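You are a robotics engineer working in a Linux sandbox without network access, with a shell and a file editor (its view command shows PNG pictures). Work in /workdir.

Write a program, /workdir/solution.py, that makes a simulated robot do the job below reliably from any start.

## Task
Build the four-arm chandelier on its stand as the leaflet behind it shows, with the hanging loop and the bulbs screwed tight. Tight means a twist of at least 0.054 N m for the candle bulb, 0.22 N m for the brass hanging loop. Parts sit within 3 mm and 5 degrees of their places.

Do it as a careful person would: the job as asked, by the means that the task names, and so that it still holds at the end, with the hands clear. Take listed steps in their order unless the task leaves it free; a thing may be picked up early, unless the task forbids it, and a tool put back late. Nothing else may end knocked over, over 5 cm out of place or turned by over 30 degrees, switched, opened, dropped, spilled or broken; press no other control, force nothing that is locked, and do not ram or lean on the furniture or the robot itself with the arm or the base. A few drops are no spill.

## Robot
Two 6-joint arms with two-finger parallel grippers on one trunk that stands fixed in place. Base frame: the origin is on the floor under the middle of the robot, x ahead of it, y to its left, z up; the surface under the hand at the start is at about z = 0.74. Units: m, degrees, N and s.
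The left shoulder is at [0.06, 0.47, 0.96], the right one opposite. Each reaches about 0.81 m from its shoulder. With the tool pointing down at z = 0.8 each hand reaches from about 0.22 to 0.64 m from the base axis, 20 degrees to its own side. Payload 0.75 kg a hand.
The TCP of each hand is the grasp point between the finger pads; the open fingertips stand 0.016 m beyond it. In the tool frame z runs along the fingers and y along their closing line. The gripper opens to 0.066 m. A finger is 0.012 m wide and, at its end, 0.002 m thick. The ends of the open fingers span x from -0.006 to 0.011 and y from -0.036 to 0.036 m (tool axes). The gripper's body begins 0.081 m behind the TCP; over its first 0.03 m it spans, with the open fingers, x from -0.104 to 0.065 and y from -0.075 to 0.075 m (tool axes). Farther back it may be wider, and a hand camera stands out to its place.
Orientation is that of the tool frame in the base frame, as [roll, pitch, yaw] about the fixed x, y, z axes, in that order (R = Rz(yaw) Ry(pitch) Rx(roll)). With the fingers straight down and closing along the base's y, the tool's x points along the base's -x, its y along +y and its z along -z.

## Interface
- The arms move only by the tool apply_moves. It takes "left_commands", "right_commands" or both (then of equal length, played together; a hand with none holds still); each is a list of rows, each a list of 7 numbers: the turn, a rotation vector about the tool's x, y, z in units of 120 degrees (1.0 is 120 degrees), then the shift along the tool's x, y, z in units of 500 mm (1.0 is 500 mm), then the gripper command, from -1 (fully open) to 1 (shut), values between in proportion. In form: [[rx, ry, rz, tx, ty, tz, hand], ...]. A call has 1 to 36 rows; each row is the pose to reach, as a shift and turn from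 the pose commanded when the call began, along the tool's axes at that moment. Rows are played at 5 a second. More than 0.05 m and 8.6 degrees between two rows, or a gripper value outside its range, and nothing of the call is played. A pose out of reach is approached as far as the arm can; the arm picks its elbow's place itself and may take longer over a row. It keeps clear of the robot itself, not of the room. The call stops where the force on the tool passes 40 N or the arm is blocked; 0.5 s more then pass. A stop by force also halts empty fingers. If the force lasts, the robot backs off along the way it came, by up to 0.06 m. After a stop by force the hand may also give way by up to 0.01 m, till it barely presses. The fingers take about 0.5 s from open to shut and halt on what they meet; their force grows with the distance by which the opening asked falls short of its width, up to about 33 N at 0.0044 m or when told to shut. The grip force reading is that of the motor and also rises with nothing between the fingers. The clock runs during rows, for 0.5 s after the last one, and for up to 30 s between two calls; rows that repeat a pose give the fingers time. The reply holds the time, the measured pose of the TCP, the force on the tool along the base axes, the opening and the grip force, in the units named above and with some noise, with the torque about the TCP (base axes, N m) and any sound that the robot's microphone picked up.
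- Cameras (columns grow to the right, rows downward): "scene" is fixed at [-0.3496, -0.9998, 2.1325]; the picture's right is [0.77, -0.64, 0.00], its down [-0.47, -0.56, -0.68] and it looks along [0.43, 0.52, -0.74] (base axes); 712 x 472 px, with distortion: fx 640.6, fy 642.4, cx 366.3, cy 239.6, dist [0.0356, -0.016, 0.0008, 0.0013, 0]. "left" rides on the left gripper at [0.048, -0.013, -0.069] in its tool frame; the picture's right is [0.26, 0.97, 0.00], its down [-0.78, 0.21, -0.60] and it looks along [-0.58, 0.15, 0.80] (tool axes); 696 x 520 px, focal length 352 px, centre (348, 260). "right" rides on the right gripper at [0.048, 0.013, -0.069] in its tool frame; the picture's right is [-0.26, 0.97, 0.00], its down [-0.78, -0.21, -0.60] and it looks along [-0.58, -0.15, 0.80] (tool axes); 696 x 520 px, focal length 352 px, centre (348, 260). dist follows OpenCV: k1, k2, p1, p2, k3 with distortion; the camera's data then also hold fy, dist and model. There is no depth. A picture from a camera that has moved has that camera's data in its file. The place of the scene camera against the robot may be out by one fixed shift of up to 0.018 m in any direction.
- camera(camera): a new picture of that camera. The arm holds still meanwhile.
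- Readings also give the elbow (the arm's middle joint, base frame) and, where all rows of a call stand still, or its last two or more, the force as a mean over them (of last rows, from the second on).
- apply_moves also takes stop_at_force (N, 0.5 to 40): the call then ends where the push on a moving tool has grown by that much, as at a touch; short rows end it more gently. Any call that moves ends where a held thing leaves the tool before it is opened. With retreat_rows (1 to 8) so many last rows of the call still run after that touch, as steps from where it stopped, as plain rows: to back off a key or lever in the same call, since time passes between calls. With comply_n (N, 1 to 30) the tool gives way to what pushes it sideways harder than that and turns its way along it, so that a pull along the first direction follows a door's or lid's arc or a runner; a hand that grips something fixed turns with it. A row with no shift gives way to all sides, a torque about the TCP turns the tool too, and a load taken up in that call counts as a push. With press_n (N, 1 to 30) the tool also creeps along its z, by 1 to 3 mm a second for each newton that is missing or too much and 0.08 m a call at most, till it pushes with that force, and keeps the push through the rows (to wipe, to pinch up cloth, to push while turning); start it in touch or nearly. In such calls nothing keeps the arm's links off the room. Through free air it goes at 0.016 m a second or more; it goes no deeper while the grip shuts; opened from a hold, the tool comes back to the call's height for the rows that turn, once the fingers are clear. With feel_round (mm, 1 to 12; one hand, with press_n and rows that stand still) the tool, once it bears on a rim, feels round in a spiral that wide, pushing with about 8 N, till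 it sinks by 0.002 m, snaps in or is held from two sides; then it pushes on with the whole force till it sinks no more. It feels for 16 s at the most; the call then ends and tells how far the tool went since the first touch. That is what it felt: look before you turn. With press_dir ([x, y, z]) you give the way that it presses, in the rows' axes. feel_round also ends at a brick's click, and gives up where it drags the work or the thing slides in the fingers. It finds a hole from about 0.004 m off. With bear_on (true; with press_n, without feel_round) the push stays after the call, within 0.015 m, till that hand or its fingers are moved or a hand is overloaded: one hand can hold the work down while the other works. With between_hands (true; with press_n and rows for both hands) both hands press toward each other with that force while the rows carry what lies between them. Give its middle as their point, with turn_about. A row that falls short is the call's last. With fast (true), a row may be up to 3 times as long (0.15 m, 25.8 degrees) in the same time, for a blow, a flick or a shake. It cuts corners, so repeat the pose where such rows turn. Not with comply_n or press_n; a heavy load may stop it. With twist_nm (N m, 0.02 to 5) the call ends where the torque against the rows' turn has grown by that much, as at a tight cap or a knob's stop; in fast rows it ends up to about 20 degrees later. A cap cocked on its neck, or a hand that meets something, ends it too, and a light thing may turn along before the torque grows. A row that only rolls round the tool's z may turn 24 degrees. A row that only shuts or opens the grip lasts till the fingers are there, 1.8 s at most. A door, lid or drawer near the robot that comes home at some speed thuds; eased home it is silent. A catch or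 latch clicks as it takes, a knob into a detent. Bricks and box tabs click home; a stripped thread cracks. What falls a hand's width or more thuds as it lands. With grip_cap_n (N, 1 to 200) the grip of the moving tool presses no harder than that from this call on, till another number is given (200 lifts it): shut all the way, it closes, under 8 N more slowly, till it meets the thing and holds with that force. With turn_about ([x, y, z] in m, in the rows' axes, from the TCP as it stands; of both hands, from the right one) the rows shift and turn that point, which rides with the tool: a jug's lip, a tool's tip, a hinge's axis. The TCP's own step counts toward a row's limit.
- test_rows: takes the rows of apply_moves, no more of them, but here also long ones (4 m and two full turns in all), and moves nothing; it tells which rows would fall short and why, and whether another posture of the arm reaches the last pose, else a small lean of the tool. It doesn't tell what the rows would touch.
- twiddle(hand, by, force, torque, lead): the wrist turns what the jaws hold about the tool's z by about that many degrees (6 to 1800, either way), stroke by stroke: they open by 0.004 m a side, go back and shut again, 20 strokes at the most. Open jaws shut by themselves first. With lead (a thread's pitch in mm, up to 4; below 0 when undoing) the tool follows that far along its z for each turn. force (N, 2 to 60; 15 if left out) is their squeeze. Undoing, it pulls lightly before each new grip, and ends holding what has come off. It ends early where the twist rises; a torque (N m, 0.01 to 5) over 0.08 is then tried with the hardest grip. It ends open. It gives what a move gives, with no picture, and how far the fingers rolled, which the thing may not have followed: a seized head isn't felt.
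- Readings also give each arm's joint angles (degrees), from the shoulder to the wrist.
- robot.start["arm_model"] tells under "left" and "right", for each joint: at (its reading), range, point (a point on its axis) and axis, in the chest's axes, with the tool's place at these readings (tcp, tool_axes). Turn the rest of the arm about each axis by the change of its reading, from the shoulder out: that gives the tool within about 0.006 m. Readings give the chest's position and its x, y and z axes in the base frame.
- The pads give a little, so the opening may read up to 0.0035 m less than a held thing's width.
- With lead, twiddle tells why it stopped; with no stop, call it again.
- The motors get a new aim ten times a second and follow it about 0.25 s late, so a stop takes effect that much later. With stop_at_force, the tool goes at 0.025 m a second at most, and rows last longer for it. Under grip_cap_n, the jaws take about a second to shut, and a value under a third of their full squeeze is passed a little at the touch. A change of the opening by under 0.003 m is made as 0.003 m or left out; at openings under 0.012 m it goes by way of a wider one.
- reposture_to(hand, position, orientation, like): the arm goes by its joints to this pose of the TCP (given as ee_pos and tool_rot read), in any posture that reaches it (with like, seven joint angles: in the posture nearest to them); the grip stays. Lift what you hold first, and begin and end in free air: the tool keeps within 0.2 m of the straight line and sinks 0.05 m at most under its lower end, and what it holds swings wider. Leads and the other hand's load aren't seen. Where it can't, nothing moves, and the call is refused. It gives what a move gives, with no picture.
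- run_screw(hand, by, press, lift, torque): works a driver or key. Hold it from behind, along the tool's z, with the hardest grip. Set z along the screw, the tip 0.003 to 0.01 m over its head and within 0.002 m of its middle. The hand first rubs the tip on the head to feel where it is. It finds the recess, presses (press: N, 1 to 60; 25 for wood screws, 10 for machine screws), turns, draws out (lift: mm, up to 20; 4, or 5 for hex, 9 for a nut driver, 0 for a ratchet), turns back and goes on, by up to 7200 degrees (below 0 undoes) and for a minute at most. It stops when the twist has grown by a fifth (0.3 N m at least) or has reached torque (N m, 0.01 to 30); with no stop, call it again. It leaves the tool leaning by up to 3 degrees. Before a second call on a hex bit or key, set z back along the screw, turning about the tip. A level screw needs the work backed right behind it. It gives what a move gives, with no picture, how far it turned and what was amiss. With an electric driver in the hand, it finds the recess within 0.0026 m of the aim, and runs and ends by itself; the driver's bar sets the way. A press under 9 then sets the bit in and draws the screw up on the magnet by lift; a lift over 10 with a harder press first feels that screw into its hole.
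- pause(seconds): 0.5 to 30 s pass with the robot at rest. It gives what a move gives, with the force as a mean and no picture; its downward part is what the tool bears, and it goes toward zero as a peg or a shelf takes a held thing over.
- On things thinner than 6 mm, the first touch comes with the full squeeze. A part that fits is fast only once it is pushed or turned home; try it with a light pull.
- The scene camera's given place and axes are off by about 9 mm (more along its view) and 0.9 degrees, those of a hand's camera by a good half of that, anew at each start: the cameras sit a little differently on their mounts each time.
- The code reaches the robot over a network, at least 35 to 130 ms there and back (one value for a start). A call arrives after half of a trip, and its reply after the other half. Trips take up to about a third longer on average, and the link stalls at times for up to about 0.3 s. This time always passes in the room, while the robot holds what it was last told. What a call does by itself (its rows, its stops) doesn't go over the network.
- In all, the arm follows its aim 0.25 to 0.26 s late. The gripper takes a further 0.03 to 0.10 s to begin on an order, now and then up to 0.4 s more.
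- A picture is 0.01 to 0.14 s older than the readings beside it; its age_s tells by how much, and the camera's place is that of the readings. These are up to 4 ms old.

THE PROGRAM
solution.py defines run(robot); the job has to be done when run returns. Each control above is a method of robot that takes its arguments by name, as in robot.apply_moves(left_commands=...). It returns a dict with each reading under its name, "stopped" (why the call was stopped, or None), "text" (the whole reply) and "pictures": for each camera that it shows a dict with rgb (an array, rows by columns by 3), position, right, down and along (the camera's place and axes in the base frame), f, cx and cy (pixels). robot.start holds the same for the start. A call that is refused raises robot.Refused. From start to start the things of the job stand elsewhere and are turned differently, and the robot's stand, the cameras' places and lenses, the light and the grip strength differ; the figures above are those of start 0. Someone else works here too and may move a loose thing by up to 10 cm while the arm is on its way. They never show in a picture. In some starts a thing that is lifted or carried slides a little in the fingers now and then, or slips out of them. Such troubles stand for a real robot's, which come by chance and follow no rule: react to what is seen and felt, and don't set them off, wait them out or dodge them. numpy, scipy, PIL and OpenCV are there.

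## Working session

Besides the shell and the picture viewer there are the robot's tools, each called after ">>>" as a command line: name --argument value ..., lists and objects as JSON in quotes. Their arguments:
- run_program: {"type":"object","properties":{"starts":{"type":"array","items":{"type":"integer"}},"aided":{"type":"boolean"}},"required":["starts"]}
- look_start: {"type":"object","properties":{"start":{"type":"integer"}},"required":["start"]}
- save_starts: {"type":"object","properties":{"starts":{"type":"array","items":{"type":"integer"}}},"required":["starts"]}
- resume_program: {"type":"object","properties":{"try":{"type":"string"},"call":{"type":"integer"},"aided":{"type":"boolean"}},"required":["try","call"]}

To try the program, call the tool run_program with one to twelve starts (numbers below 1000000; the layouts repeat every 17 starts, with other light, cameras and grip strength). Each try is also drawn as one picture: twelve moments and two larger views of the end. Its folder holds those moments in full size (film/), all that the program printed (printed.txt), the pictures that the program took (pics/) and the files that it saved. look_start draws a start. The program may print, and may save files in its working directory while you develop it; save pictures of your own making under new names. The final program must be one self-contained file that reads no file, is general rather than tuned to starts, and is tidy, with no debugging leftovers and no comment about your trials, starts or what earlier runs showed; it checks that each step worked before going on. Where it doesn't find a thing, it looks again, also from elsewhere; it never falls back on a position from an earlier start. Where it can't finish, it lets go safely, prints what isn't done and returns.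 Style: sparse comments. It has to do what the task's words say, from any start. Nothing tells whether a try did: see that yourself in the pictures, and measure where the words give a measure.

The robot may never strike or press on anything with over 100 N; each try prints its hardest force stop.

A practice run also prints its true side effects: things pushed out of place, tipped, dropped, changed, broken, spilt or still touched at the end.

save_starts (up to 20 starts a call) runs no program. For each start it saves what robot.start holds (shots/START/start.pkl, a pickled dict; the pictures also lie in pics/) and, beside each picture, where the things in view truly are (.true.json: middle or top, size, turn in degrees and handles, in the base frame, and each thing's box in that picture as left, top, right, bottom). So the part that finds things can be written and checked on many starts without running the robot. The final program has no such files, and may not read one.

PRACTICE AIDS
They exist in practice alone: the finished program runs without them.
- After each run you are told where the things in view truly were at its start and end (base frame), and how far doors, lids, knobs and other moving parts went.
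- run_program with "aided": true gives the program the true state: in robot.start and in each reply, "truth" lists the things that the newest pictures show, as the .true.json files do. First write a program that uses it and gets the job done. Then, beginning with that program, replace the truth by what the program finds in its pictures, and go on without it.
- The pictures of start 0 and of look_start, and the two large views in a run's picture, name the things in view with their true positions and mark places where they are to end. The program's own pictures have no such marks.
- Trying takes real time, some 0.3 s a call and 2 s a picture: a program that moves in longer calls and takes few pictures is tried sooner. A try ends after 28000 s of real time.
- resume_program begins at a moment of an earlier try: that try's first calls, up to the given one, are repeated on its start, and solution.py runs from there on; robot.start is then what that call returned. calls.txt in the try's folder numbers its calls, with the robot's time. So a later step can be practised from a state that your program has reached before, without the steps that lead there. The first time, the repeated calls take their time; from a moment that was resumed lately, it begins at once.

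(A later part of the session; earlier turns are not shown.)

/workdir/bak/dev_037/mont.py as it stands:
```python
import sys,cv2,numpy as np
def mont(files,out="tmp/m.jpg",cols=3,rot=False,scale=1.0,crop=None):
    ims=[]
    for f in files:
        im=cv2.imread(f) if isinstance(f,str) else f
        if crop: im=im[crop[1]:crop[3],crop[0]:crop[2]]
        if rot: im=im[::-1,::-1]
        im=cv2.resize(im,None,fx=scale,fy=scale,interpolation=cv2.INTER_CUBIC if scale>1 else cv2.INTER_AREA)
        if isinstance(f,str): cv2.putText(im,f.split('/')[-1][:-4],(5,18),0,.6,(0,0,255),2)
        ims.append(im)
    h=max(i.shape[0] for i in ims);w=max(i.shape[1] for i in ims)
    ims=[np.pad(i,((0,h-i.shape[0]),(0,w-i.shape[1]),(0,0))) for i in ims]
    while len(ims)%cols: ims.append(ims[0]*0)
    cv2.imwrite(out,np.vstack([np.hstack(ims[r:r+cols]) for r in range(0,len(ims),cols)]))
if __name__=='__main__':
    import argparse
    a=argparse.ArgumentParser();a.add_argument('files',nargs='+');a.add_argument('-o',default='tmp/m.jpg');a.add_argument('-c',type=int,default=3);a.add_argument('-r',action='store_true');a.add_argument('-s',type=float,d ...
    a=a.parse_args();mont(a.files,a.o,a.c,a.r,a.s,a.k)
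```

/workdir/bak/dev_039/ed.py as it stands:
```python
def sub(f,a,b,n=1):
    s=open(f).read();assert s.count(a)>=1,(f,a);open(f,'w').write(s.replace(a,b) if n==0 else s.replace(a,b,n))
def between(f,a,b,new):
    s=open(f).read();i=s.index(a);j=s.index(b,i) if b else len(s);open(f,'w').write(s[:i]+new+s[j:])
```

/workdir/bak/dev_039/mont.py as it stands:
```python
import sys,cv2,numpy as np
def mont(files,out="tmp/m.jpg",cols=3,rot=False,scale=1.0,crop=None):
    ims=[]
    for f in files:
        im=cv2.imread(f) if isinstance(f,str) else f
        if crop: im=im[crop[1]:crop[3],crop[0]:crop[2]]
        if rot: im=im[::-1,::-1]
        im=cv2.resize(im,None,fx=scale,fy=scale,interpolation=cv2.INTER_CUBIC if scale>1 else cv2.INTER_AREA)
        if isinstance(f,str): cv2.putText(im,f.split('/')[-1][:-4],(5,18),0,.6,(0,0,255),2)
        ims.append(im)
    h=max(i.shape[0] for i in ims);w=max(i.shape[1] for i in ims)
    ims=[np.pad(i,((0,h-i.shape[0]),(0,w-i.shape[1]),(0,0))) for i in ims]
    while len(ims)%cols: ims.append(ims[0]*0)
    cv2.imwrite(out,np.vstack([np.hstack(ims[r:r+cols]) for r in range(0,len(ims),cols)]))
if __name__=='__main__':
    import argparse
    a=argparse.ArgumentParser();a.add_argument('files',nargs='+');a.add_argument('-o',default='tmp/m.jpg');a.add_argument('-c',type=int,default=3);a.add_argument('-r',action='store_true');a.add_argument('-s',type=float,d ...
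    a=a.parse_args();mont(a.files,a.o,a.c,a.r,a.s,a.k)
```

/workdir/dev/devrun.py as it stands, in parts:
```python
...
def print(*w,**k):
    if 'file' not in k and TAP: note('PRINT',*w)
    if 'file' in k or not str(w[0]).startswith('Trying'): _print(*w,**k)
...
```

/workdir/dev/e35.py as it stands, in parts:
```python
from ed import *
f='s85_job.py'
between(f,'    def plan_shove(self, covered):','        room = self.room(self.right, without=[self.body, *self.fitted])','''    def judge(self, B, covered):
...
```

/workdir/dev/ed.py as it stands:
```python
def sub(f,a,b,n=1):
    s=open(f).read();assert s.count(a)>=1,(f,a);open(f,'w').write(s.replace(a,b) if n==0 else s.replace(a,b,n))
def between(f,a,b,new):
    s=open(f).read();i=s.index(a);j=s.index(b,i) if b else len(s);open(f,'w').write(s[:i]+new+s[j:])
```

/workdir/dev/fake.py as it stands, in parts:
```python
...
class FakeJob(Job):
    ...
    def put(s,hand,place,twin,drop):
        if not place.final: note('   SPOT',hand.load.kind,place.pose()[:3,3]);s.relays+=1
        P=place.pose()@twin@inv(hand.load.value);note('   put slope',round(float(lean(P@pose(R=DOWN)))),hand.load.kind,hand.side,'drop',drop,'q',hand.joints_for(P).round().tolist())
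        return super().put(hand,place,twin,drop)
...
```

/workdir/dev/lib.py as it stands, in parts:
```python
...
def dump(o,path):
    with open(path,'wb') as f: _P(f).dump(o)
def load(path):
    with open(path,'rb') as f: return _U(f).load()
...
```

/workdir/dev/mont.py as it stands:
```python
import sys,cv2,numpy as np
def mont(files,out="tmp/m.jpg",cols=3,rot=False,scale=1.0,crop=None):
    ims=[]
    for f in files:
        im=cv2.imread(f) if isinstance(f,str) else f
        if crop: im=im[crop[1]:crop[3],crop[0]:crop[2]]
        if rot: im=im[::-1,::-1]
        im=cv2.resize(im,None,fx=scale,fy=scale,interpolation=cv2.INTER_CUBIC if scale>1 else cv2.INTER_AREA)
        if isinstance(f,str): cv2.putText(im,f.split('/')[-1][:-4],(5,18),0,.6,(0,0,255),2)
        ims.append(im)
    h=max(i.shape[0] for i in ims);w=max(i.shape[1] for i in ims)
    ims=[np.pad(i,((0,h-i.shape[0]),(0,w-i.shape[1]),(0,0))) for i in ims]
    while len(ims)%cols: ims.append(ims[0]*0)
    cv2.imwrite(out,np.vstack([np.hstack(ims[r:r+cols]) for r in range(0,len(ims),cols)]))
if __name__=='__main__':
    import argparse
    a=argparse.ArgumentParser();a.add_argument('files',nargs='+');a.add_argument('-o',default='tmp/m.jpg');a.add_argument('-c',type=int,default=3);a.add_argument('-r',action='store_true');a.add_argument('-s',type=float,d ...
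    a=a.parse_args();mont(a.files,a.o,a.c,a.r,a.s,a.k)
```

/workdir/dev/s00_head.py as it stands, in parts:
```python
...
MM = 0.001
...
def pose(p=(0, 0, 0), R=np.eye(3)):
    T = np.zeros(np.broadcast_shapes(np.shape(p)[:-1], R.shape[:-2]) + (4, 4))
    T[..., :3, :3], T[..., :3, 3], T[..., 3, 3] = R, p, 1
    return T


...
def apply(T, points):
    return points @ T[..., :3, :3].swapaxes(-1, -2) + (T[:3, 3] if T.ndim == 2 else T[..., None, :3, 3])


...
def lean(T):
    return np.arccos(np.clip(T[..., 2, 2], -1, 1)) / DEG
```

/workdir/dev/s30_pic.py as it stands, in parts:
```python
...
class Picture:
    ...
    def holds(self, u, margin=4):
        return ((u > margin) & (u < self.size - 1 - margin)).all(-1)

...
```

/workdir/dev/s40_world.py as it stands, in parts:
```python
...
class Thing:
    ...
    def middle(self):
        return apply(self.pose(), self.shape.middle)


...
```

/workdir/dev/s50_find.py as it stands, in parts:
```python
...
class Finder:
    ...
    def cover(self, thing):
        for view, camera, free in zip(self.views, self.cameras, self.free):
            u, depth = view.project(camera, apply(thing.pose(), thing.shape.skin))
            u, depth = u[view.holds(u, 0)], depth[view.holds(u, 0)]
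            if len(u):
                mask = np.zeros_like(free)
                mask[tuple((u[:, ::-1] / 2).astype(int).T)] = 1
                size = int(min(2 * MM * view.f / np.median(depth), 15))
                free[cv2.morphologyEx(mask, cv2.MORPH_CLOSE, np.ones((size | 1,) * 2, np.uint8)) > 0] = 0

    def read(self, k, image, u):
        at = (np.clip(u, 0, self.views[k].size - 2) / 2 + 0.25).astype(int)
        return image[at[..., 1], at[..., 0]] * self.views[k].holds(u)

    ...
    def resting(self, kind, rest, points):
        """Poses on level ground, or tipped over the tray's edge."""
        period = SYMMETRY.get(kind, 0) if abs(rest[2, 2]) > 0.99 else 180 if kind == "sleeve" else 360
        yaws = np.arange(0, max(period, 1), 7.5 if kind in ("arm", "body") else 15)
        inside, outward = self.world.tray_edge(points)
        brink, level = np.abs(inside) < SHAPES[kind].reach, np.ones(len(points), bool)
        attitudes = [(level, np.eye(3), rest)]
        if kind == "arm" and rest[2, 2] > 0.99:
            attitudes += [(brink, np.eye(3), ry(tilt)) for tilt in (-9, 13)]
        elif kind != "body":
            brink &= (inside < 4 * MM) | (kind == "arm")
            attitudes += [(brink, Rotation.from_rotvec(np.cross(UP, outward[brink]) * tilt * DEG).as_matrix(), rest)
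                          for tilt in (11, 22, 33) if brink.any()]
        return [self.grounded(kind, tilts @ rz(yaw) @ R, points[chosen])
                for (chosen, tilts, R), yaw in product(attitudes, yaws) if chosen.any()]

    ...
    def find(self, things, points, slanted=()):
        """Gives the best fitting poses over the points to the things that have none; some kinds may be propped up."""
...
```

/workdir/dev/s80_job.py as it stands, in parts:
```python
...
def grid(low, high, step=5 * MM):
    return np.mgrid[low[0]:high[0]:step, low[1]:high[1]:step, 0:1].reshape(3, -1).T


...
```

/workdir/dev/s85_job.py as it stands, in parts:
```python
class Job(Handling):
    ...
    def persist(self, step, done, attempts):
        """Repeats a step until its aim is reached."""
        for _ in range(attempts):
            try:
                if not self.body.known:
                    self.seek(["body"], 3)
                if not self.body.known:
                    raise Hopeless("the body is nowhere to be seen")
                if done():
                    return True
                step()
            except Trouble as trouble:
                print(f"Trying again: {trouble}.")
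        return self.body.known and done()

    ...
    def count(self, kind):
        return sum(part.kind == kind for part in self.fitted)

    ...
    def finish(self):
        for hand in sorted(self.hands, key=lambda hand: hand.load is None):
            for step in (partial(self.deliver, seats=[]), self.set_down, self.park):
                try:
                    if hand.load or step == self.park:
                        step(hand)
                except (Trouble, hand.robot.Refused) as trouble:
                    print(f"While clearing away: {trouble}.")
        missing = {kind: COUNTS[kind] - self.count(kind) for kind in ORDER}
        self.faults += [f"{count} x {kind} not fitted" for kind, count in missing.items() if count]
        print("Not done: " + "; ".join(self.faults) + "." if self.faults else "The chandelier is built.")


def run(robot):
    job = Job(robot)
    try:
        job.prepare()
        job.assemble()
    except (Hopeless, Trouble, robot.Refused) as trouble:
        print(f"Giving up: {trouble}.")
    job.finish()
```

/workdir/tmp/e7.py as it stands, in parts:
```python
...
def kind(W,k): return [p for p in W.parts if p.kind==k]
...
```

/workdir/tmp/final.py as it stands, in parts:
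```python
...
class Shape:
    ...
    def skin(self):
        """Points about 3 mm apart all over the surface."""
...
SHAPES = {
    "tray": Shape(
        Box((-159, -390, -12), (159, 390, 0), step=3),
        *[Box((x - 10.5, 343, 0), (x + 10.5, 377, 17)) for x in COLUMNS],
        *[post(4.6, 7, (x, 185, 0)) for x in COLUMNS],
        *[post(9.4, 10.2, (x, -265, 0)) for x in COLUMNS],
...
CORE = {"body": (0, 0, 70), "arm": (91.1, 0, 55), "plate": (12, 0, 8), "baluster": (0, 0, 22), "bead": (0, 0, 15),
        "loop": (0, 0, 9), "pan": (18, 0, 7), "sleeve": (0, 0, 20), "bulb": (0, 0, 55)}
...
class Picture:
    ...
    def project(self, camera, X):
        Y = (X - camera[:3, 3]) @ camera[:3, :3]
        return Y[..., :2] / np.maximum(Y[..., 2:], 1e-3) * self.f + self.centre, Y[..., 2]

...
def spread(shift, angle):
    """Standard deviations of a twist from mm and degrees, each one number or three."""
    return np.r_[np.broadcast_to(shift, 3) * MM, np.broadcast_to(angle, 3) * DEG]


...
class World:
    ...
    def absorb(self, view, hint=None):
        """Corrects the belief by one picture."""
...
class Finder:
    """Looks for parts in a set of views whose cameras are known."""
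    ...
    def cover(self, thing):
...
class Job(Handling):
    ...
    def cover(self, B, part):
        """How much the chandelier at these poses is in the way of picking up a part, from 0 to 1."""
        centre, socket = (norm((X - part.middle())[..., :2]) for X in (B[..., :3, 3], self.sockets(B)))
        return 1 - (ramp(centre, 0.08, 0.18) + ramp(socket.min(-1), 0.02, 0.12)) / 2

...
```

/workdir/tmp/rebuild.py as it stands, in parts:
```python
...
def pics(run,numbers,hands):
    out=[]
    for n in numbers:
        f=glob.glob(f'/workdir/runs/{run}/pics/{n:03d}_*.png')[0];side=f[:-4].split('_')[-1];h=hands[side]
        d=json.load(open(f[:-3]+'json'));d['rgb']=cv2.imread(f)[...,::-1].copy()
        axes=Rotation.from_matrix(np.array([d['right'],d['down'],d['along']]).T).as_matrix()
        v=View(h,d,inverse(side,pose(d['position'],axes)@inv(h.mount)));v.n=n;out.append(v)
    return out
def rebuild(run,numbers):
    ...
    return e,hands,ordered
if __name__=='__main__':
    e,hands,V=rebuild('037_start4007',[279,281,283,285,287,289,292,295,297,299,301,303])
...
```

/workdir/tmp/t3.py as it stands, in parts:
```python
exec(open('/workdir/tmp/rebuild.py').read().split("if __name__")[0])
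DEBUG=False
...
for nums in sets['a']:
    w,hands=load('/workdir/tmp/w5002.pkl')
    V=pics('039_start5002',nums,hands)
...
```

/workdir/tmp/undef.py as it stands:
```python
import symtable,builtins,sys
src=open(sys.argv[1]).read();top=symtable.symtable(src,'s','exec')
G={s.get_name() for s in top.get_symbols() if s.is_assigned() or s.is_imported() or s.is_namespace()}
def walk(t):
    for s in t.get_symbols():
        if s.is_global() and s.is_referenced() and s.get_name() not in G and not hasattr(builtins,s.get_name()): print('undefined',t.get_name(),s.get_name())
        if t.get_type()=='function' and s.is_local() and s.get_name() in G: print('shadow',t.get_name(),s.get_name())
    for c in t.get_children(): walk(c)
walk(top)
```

```bash
cd /workdir/dev; export OMP_NUM_THREADS=1 OPENBLAS_NUM_THREADS=1
cat > e40.py <<'E'
from ed import *
sub('s50_find.py','''            u, depth = u[view.holds(u, 0)], depth[view.holds(u, 0)]
            if len(u):
                mask = np.zeros_like(free)
                mask[tuple((u[:, ::-1] / 2).astype(int).T)] = 1
                size = int(min(2 * MM * view.f / np.median(depth), 15))
''','''            shown = view.holds(u, 0) & (depth > 0.01)
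            if shown.any():
                mask = np.zeros_like(free)
                mask[tuple((u[shown, ::-1] / 2).astype(int).T)] = 1
                size = int(min(2 * MM * view.f / np.median(depth[shown]), 15))
''')
sub('s50_find.py','''            brink &= (inside < 4 * MM) | (kind == "arm")
''','''            brink &= inside < (4 + np.hypot(*CORE[kind][:2])) * MM
''')
E
python e40.py; cd ..; ls runs/039_start5002 | head; python - <<'E'
exec(open('/workdir/dev/lib.py').read())
print({k:round(float(s.reach),3) for k,s in SHAPES.items()})
E
cat > tmp/t4.py <<'E'
exec(open('/workdir/tmp/rebuild.py').read().split("if __name__")[0])
DEBUG=False
for run in sys.argv[1:]:
    fs=sorted(glob.glob(f'/workdir/runs/{run}/pics/*.png'));fs=[f for f in fs if '/000_' not in f]
    nums=[];sides=''
    for f in fs[:12]:
        s=f[:-4].split('_')[-1][0]
        if s=='l' and 'r' in sides or sides.count(s)>=6: break
        sides+=s;nums.append(int(f.split('/')[-1][:3]))
    e,hands,V=rebuild(run,nums);t=time.time()
    e.find(V,apply(e.tray.pose(),grid((-0.21,-0.56),(0.29,0.5))))
    print(run,sides,round(time.time()-t),'missing',[p.kind for p in e.world.parts if not p.known])
    print('   ',[(p.kind[:3],*(p.middle()*1000).round().astype(int).tolist(),round(float(lean(p.pose()))),round(float(p.score),2)) for p in e.world.parts if p.known and p.kind in ('pan','plate')],flush=True)
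    pickle.dump({'tray':e.tray.pose(),'leaflet':e.world.leaflet,'parts':[(p.kind,p.pose()) for p in e.world.parts if p.known]},open(f'/workdir/tmp/lay{run[-4:]}.pkl','wb'))
E
python tmp/t4.py 039_start5002 039_start5005 039_start5007 > tmp/o1.txt 2>&1 &
python tmp/t4.py 039_start5004 039_start5011 039_start5006 > tmp/o2.txt 2>&1; wait; cat tmp/o1.txt tmp/o2.txt
```

```text
calls.txt
film
film.png
pics
printed.txt
solution.py
{'tray': 0.421, 'body': 0.123, 'arm': 0.071, 'plate': 0.027, 'baluster': 0.028, 'bead': 0.017, 'loop': 0.029, 'pan': 0.028, 'sleeve': 0.024, 'bulb': 0.049}
039_start5002 llllllrrrrrr 40 missing []
    [('pla', 290, 89, 758, 0, 0.8), ('pan', 304, -237, 760, 0, 0.78), ('pan', 319, 5, 760, 0, 0.78), ('pan', 595, -244, 760, 0, 0.78), ('pan', 278, -146, 756, 33, 0.64)]
039_start5005 llllllrrrrrr 45 missing []
    [('pla', 274, 38, 756, 21, 0.95), ('pan', 437, -244, 760, 0, 0.86), ('pan', 318, -219, 760, 0, 0.85), ('pan', 569, -180, 760, 0, 0.81), ('pan', 358, -53, 760, 0, 0.8)]
039_start5007 llllllrrrrrr 46 missing []
    [('pla', 373, 64, 756, 22, 0.79), ('pan', 579, -233, 760, 0, 0.82), ('pan', 671, -179, 760, 0, 0.78), ('pan', 415, -173, 760, 0, 0.71), ('pan', 437, -256, 760, 0, 0.8)]
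039_start5004 llllllrrrrrr 40 missing []
    [('pla', 270, -175, 755, 20, 0.92), ('pan', 321, -90, 760, 0, 0.85), ('pan', 294, -271, 760, 0, 0.8), ('pan', 563, -236, 760, 0, 0.79), ('pan', 436, -297, 760, 0, 0.78)]
039_start5011 llllllrrrrrr 35 missing []
    [('pla', 281, 113, 757, 25, 0.87), ('pan', 334, -232, 760, 0, 0.84), ('pan', 292, -24, 760, 0, 0.83), ('pan', 303, -111, 760, 0, 0.83), ('pan', 590, -202, 760, 0, 0.8)]
039_start5006 llllllrrrrrr 40 missing []
    [('pla', 353, 78, 758, 0, 0.92), ('pan', 609, -225, 760, 0, 0.89), ('pan', 405, -125, 760, 0, 0.85), ('pan', 470, -486, 747, 0, 0.84), ('pan', 324, -105, 760, 0, 0.75)]
```

```bash
cd /workdir; export OMP_NUM_THREADS=1 OPENBLAS_NUM_THREADS=1
python dev/fake.py 5002 > tmp/o1.txt 2>&1 &
python dev/fake.py 5005 5004 5007 5011 > tmp/o2.txt 2>&1; wait; grep -v "put slope" tmp/o1.txt | cut -c1-150 | head -40;  cat tmp/o1.txt tmp/o2.txt | grep -E "SUMMARY|Trying|!!|Error|File|Not done|NO ROUTE" | uniq -c; for s in 5000 5001 5006 5008; do ls runs/039_start$s/pics/*.png | tail -1; done > tmp/l.txt; for s in 5000 5001 5006 5008; do ls runs/039_start$s/pics/*.png | tail -3; done > tmp/l.txt; python dev/mont.py $(cat tmp/l.txt) -c 3 -s 0.7
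```

```text
=== layout 5002
[  45   0.3] berth [ 0.361 -0.161  0.752] from [ 0.497 -0.056  0.752] cost 2.068
[  45   0.9] plan bead right cost 3.388 take 0.062 grip 5 put
[  58   1.3] deliver bead right put
[  58   1.3]    SPOT bead [0.355 0.08  0.752]
[  66   1.6] plan pan right cost 3.315 take 0.032 grip 4 put
[  75   1.8] deliver pan right put
[  75   1.8]    SPOT pan [ 0.438 -0.486  0.74 ]
[  85   2.1] plan pan right cost 3.482 take 0.037 grip 2 put
[  95   2.3] deliver pan right put
[  95   2.3]    SPOT pan [ 0.506 -0.531  0.74 ]
[ 107   2.4] drag 0.595 right 15.000 turn -44.102 yaw to be -89.218
[ 124   2.5] lag [-0. -0.  0.]
[ 137   2.5] room pan 0.301 0.025
[ 137   2.5] room sleeve 0.062 0.025
[ 137   2.6] room bulb 0.085 0.025
[ 137   2.6] room bulb 0.000 0.025
[ 137   2.6] room bead 0.000 0.025
[ 137   2.6] room pan 0.015 0.025
[ 137   2.9] plan arm left cost 2.204 take 1.604 grip 101 meet
[ 150   2.9] deliver arm left meet
[ 150   3.1] meet 0.317 [ 0.492 -0.014  0.828] 0.777
[ 154   3.2] plan arm right cost 0.000 take 0.000 grip 19 fit
[ 169   3.3] deliver arm right fit
[ 186   3.6] plan arm left cost 1.589 take 0.989 grip 101 meet
[ 201   3.7] deliver arm left meet
[ 201   3.9] meet 0.396 [ 0.474 -0.019  0.845] 1.499
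[ 205   3.9] plan arm right cost 0.003 take 0.003 grip 19 fit
[ 220   4.0] deliver arm right fit
[ 233   4.3] plan arm left cost 1.590 take 0.990 grip 101 meet
[ 245   4.3] deliver arm left meet
[ 245   4.5] meet 0.532 [0.432 0.015 0.838] 1.766
[ 249   4.6] plan arm right cost 0.003 take 0.003 grip 58 fit
[ 266   4.6] deliver arm right fit
[ 280   4.9] plan arm left cost 1.588 take 0.988 grip 80 meet
[ 293   5.0] deliver arm left meet
[ 293   5.2] meet 0.404 [0.453 0.022 0.846] 1.773
[ 297   5.2] plan arm right cost 0.002 take 0.002 grip 58 fit
[ 313   5.3] deliver arm right fit
[ 313   5.3]    long route 36
      1 SUMMARY 5002 fitted 20 sim 963 calls 420 looks 157 relays 4 cpu 10
      1 SUMMARY 5005 fitted 20 sim 1062 calls 462 looks 177 relays 6 cpu 19
      1 SUMMARY 5004 fitted 20 sim 957 calls 416 looks 157 relays 4 cpu 10
      1 Trying again: the other hand cannot take the arm.
      1 SUMMARY 5007 fitted 20 sim 1026 calls 451 looks 173 relays 7 cpu 13
      1 SUMMARY 5011 fitted 20 sim 949 calls 410 looks 153 relays 3 cpu 12
```

View /workdir/tmp/m.jpg

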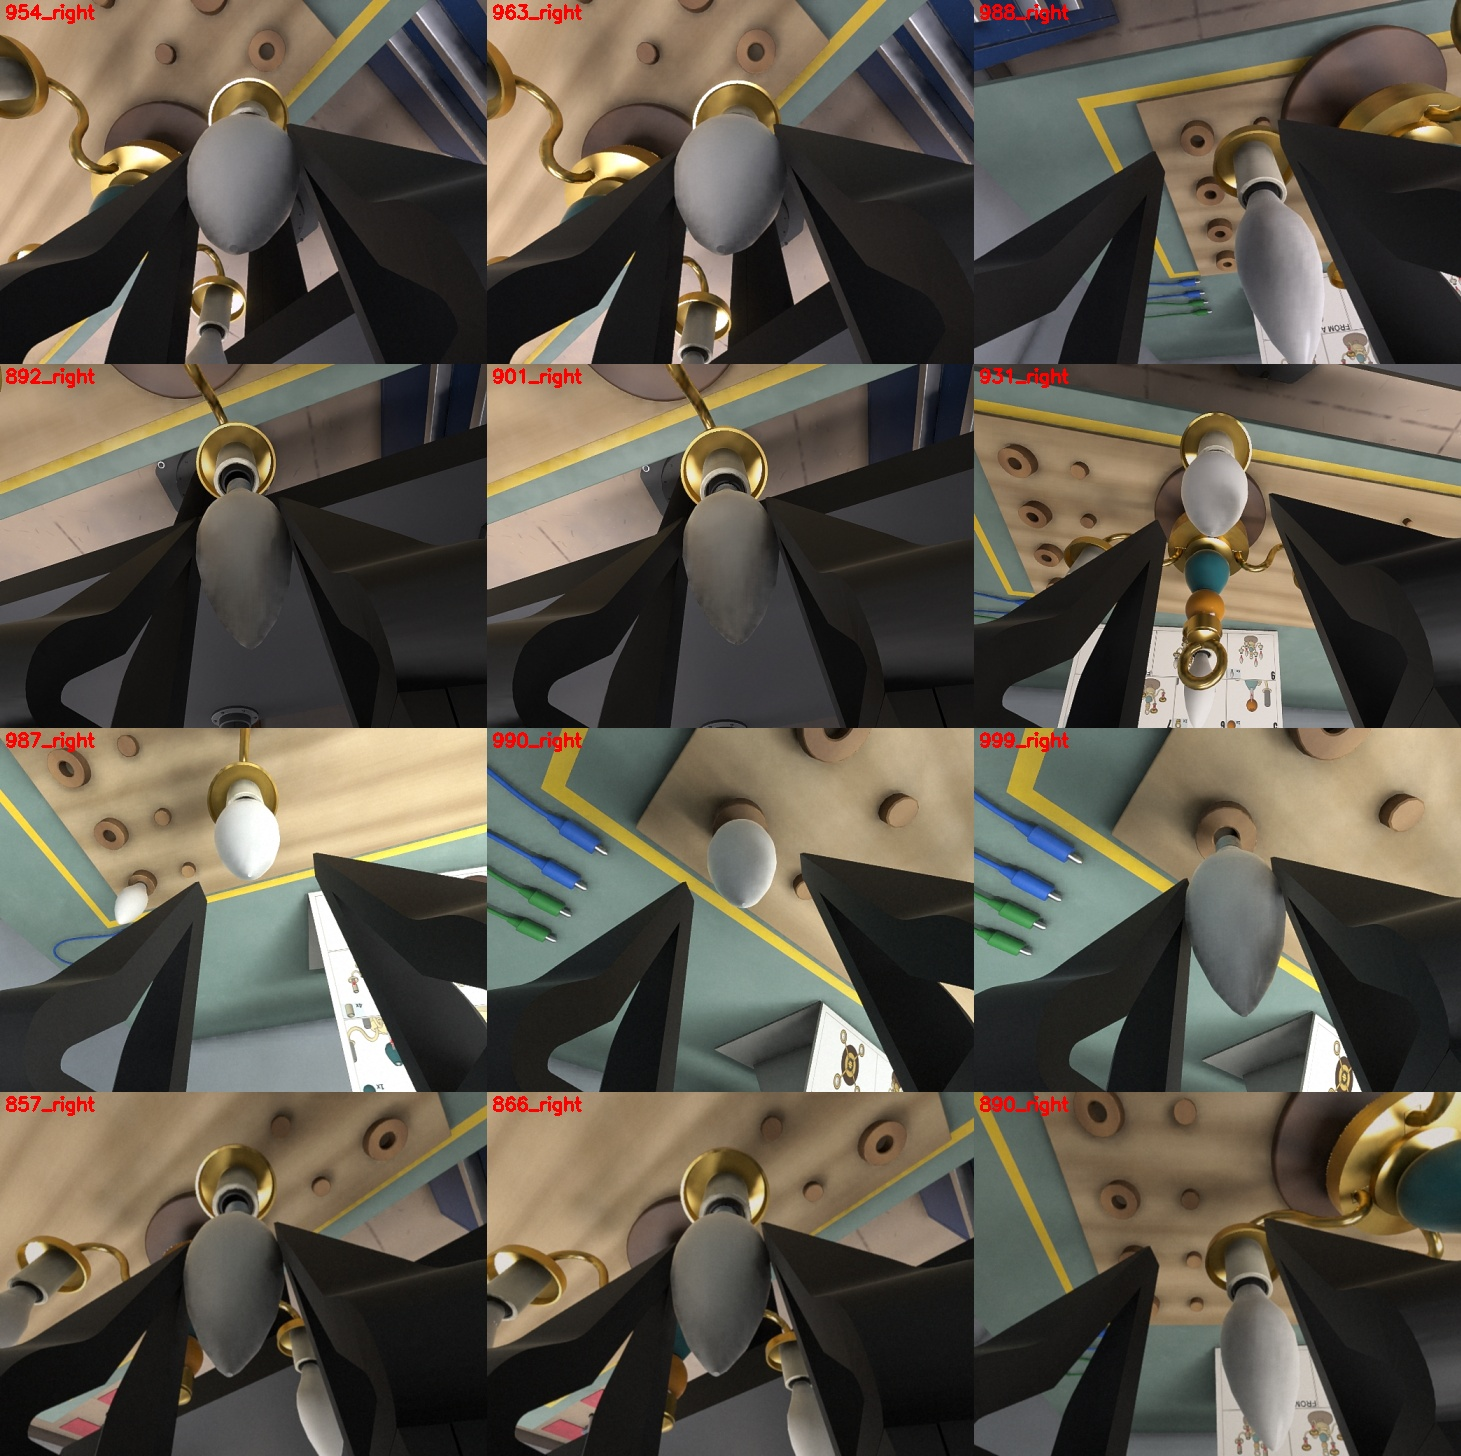

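```bash
cd /workdir/dev; export OMP_NUM_THREADS=1 OPENBLAS_NUM_THREADS=1
cat > e41.py <<'E'
from ed import *
sub('s85_job.py','''            except Trouble as trouble:
                print(f"Trying again: {trouble}.")
''','''            except (Trouble, ValueError) as trouble:
                print(f"Trying again: {trouble}.")
''')
sub('s85_job.py','''                except (Trouble, hand.robot.Refused) as trouble:
''','''                except Exception as trouble:
''')
sub('s85_job.py','''    except (Hopeless, Trouble, robot.Refused) as trouble:
''','''    except Exception as trouble:
''')
E
python e41.py; grep -n "class Trouble" -A8 s*.py; grep -n "Refused" s*.py; cd ..
python - <<'E' > tmp/l.txt
import glob
for s in (5000,5001,5006,5008):
    fs=sorted(glob.glob(f'runs/039_start{s}/pics/*.png'),key=lambda f:int(f.split('/')[-1].split('_')[0]));n=[int(f.split('/')[-1].split('_')[0]) for f in fs]
    print(*[fs[k] for k in range(1,len(n)) if n[k]-n[k-1]>=20][-5:])
E
python dev/mont.py $(cat tmp/l.txt) -c 5 -s 0.48; grep -n -i "stop\|force" runs/039_start5009/calls.txt | head
```

```text
s60_hand.py:5:class Trouble(Exception):
s60_hand.py-6-    """A step did not go as it should."""
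s60_hand.py-7-
s60_hand.py-8-
s60_hand.py-9-class Hopeless(Exception):
s60_hand.py-10-    """The job cannot be finished."""
s60_hand.py-11-
s60_hand.py-12-
s60_hand.py-13-def floats(values):
s60_hand.py:71:        except self.robot.Refused:
```

View /workdir/tmp/m.jpg

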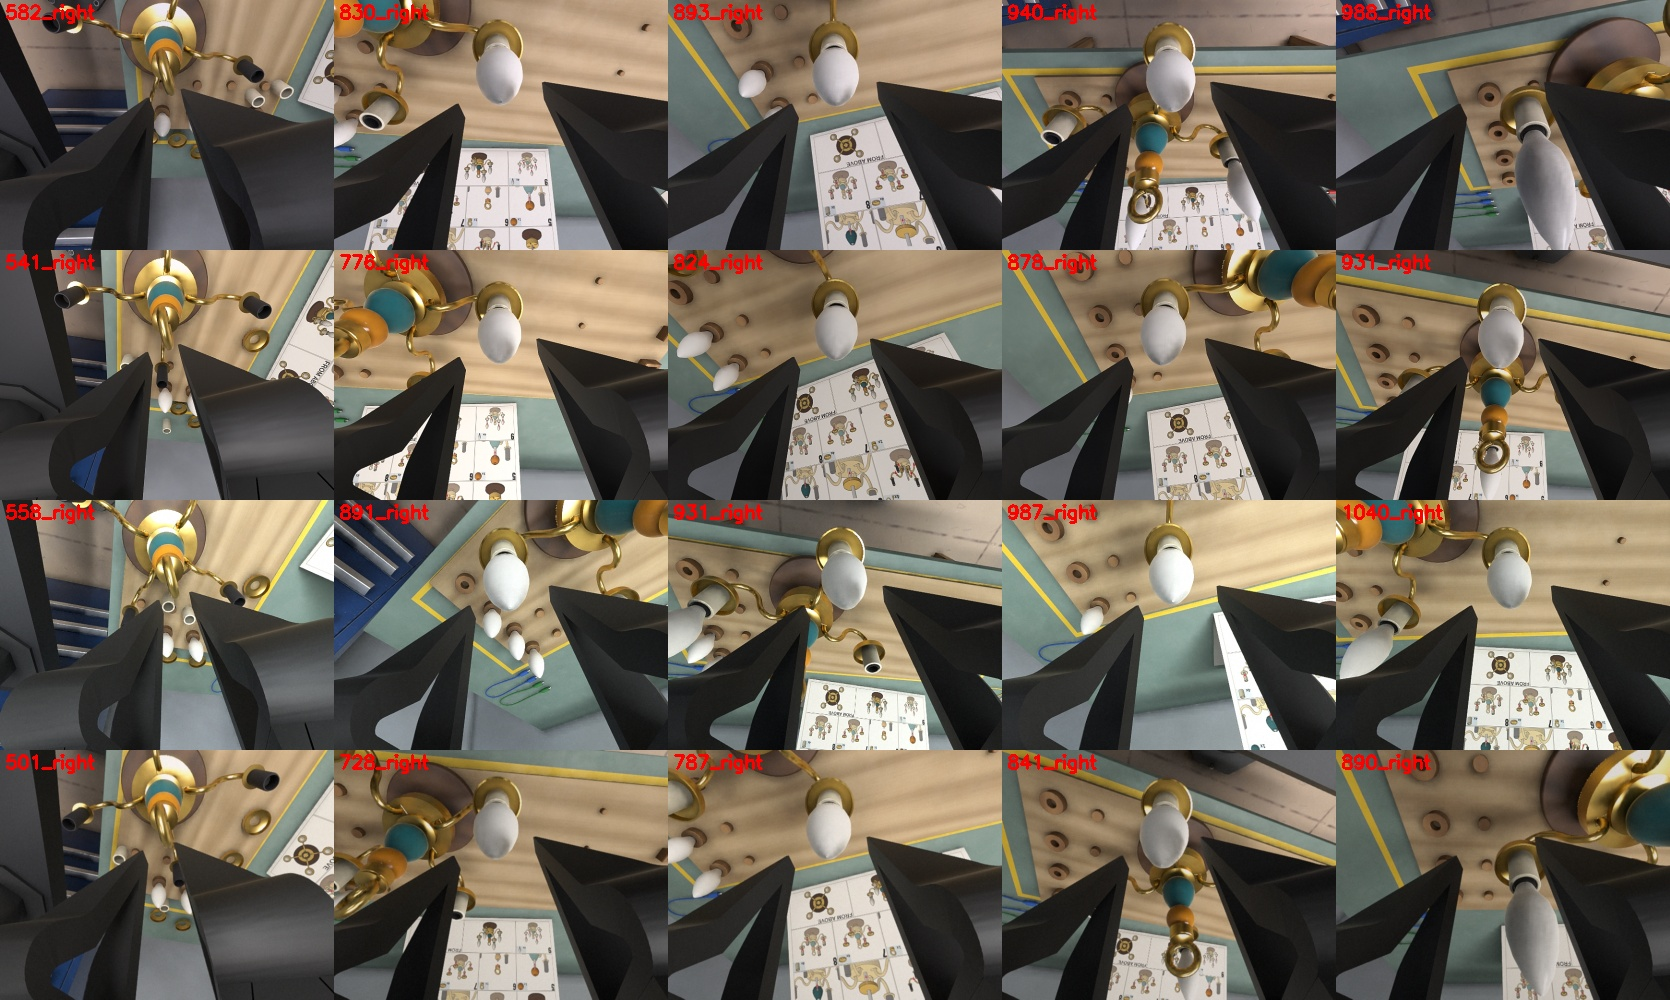

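```bash
cd /workdir; export OMP_NUM_THREADS=1 OPENBLAS_NUM_THREADS=1
cat > tmp/t5.py <<'E'
exec(open('/workdir/tmp/rebuild.py').read().split("if __name__")[0])
w,hands=load('/workdir/tmp/w5002.pkl');V=pics('039_start5002',[955,957,959],hands)
for v in V: w.absorb(v)
F=Finder(w,V);p=next(t for t in w.parts if t.kind=='sleeve');c=F.cameras[2]
p.put(pose(apply(c,np.array([0,0,-0.05]))-p.shape.skin[0]),spread(1,1));u,d=V[2].project(c,apply(p.pose(),p.shape.skin))
print('behind and in the frame:',(V[2].holds(u,0)&(d<0)).sum());F.cover(p);print('cover ok')
E
python tmp/t5.py & python dev/fake.py 3 | tail -2; wait
cd dev && python final.py; cd ..; python tmp/undef.py solution.py | grep undefined; python -c "import ast;ast.parse(open('solution.py').read())"; grep -n "note(\|DEBUG\|truth\|open(" solution.py; cp solution.py bak/final_040.py; rm -rf bak/dev_040; cp -r dev bak/dev_040; diff bak/final_039.py solution.py
```

```text
behind and in the frame: 2
cover ok
The chandelier is built.
SUMMARY 3 fitted 20 sim 969 calls 432 looks 164 relays 5 cpu 13
unused def run
2557 lines
1018,1019c1018,1019
<             u, depth = u[view.holds(u, 0)], depth[view.holds(u, 0)]
<             if len(u):
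---
>             shown = view.holds(u, 0) & (depth > 0.01)
>             if shown.any():
1021,1022c1021,1022
<                 mask[tuple((u[:, ::-1] / 2).astype(int).T)] = 1
<                 size = int(min(2 * MM * view.f / np.median(depth), 15))
---
>                 mask[tuple((u[shown, ::-1] / 2).astype(int).T)] = 1
>                 size = int(min(2 * MM * view.f / np.median(depth[shown]), 15))
1101c1101
<             brink &= (inside < 4 * MM) | (kind == "arm")
---
>             brink &= inside < (4 + np.hypot(*CORE[kind][:2])) * MM
2289c2289
<             except Trouble as trouble:
---
>             except (Trouble, ValueError) as trouble:
2542c2542
<                 except (Trouble, hand.robot.Refused) as trouble:
---
>                 except Exception as trouble:
2554c2554
<     except (Hopeless, Trouble, robot.Refused) as trouble:
---
>     except Exception as trouble:
```

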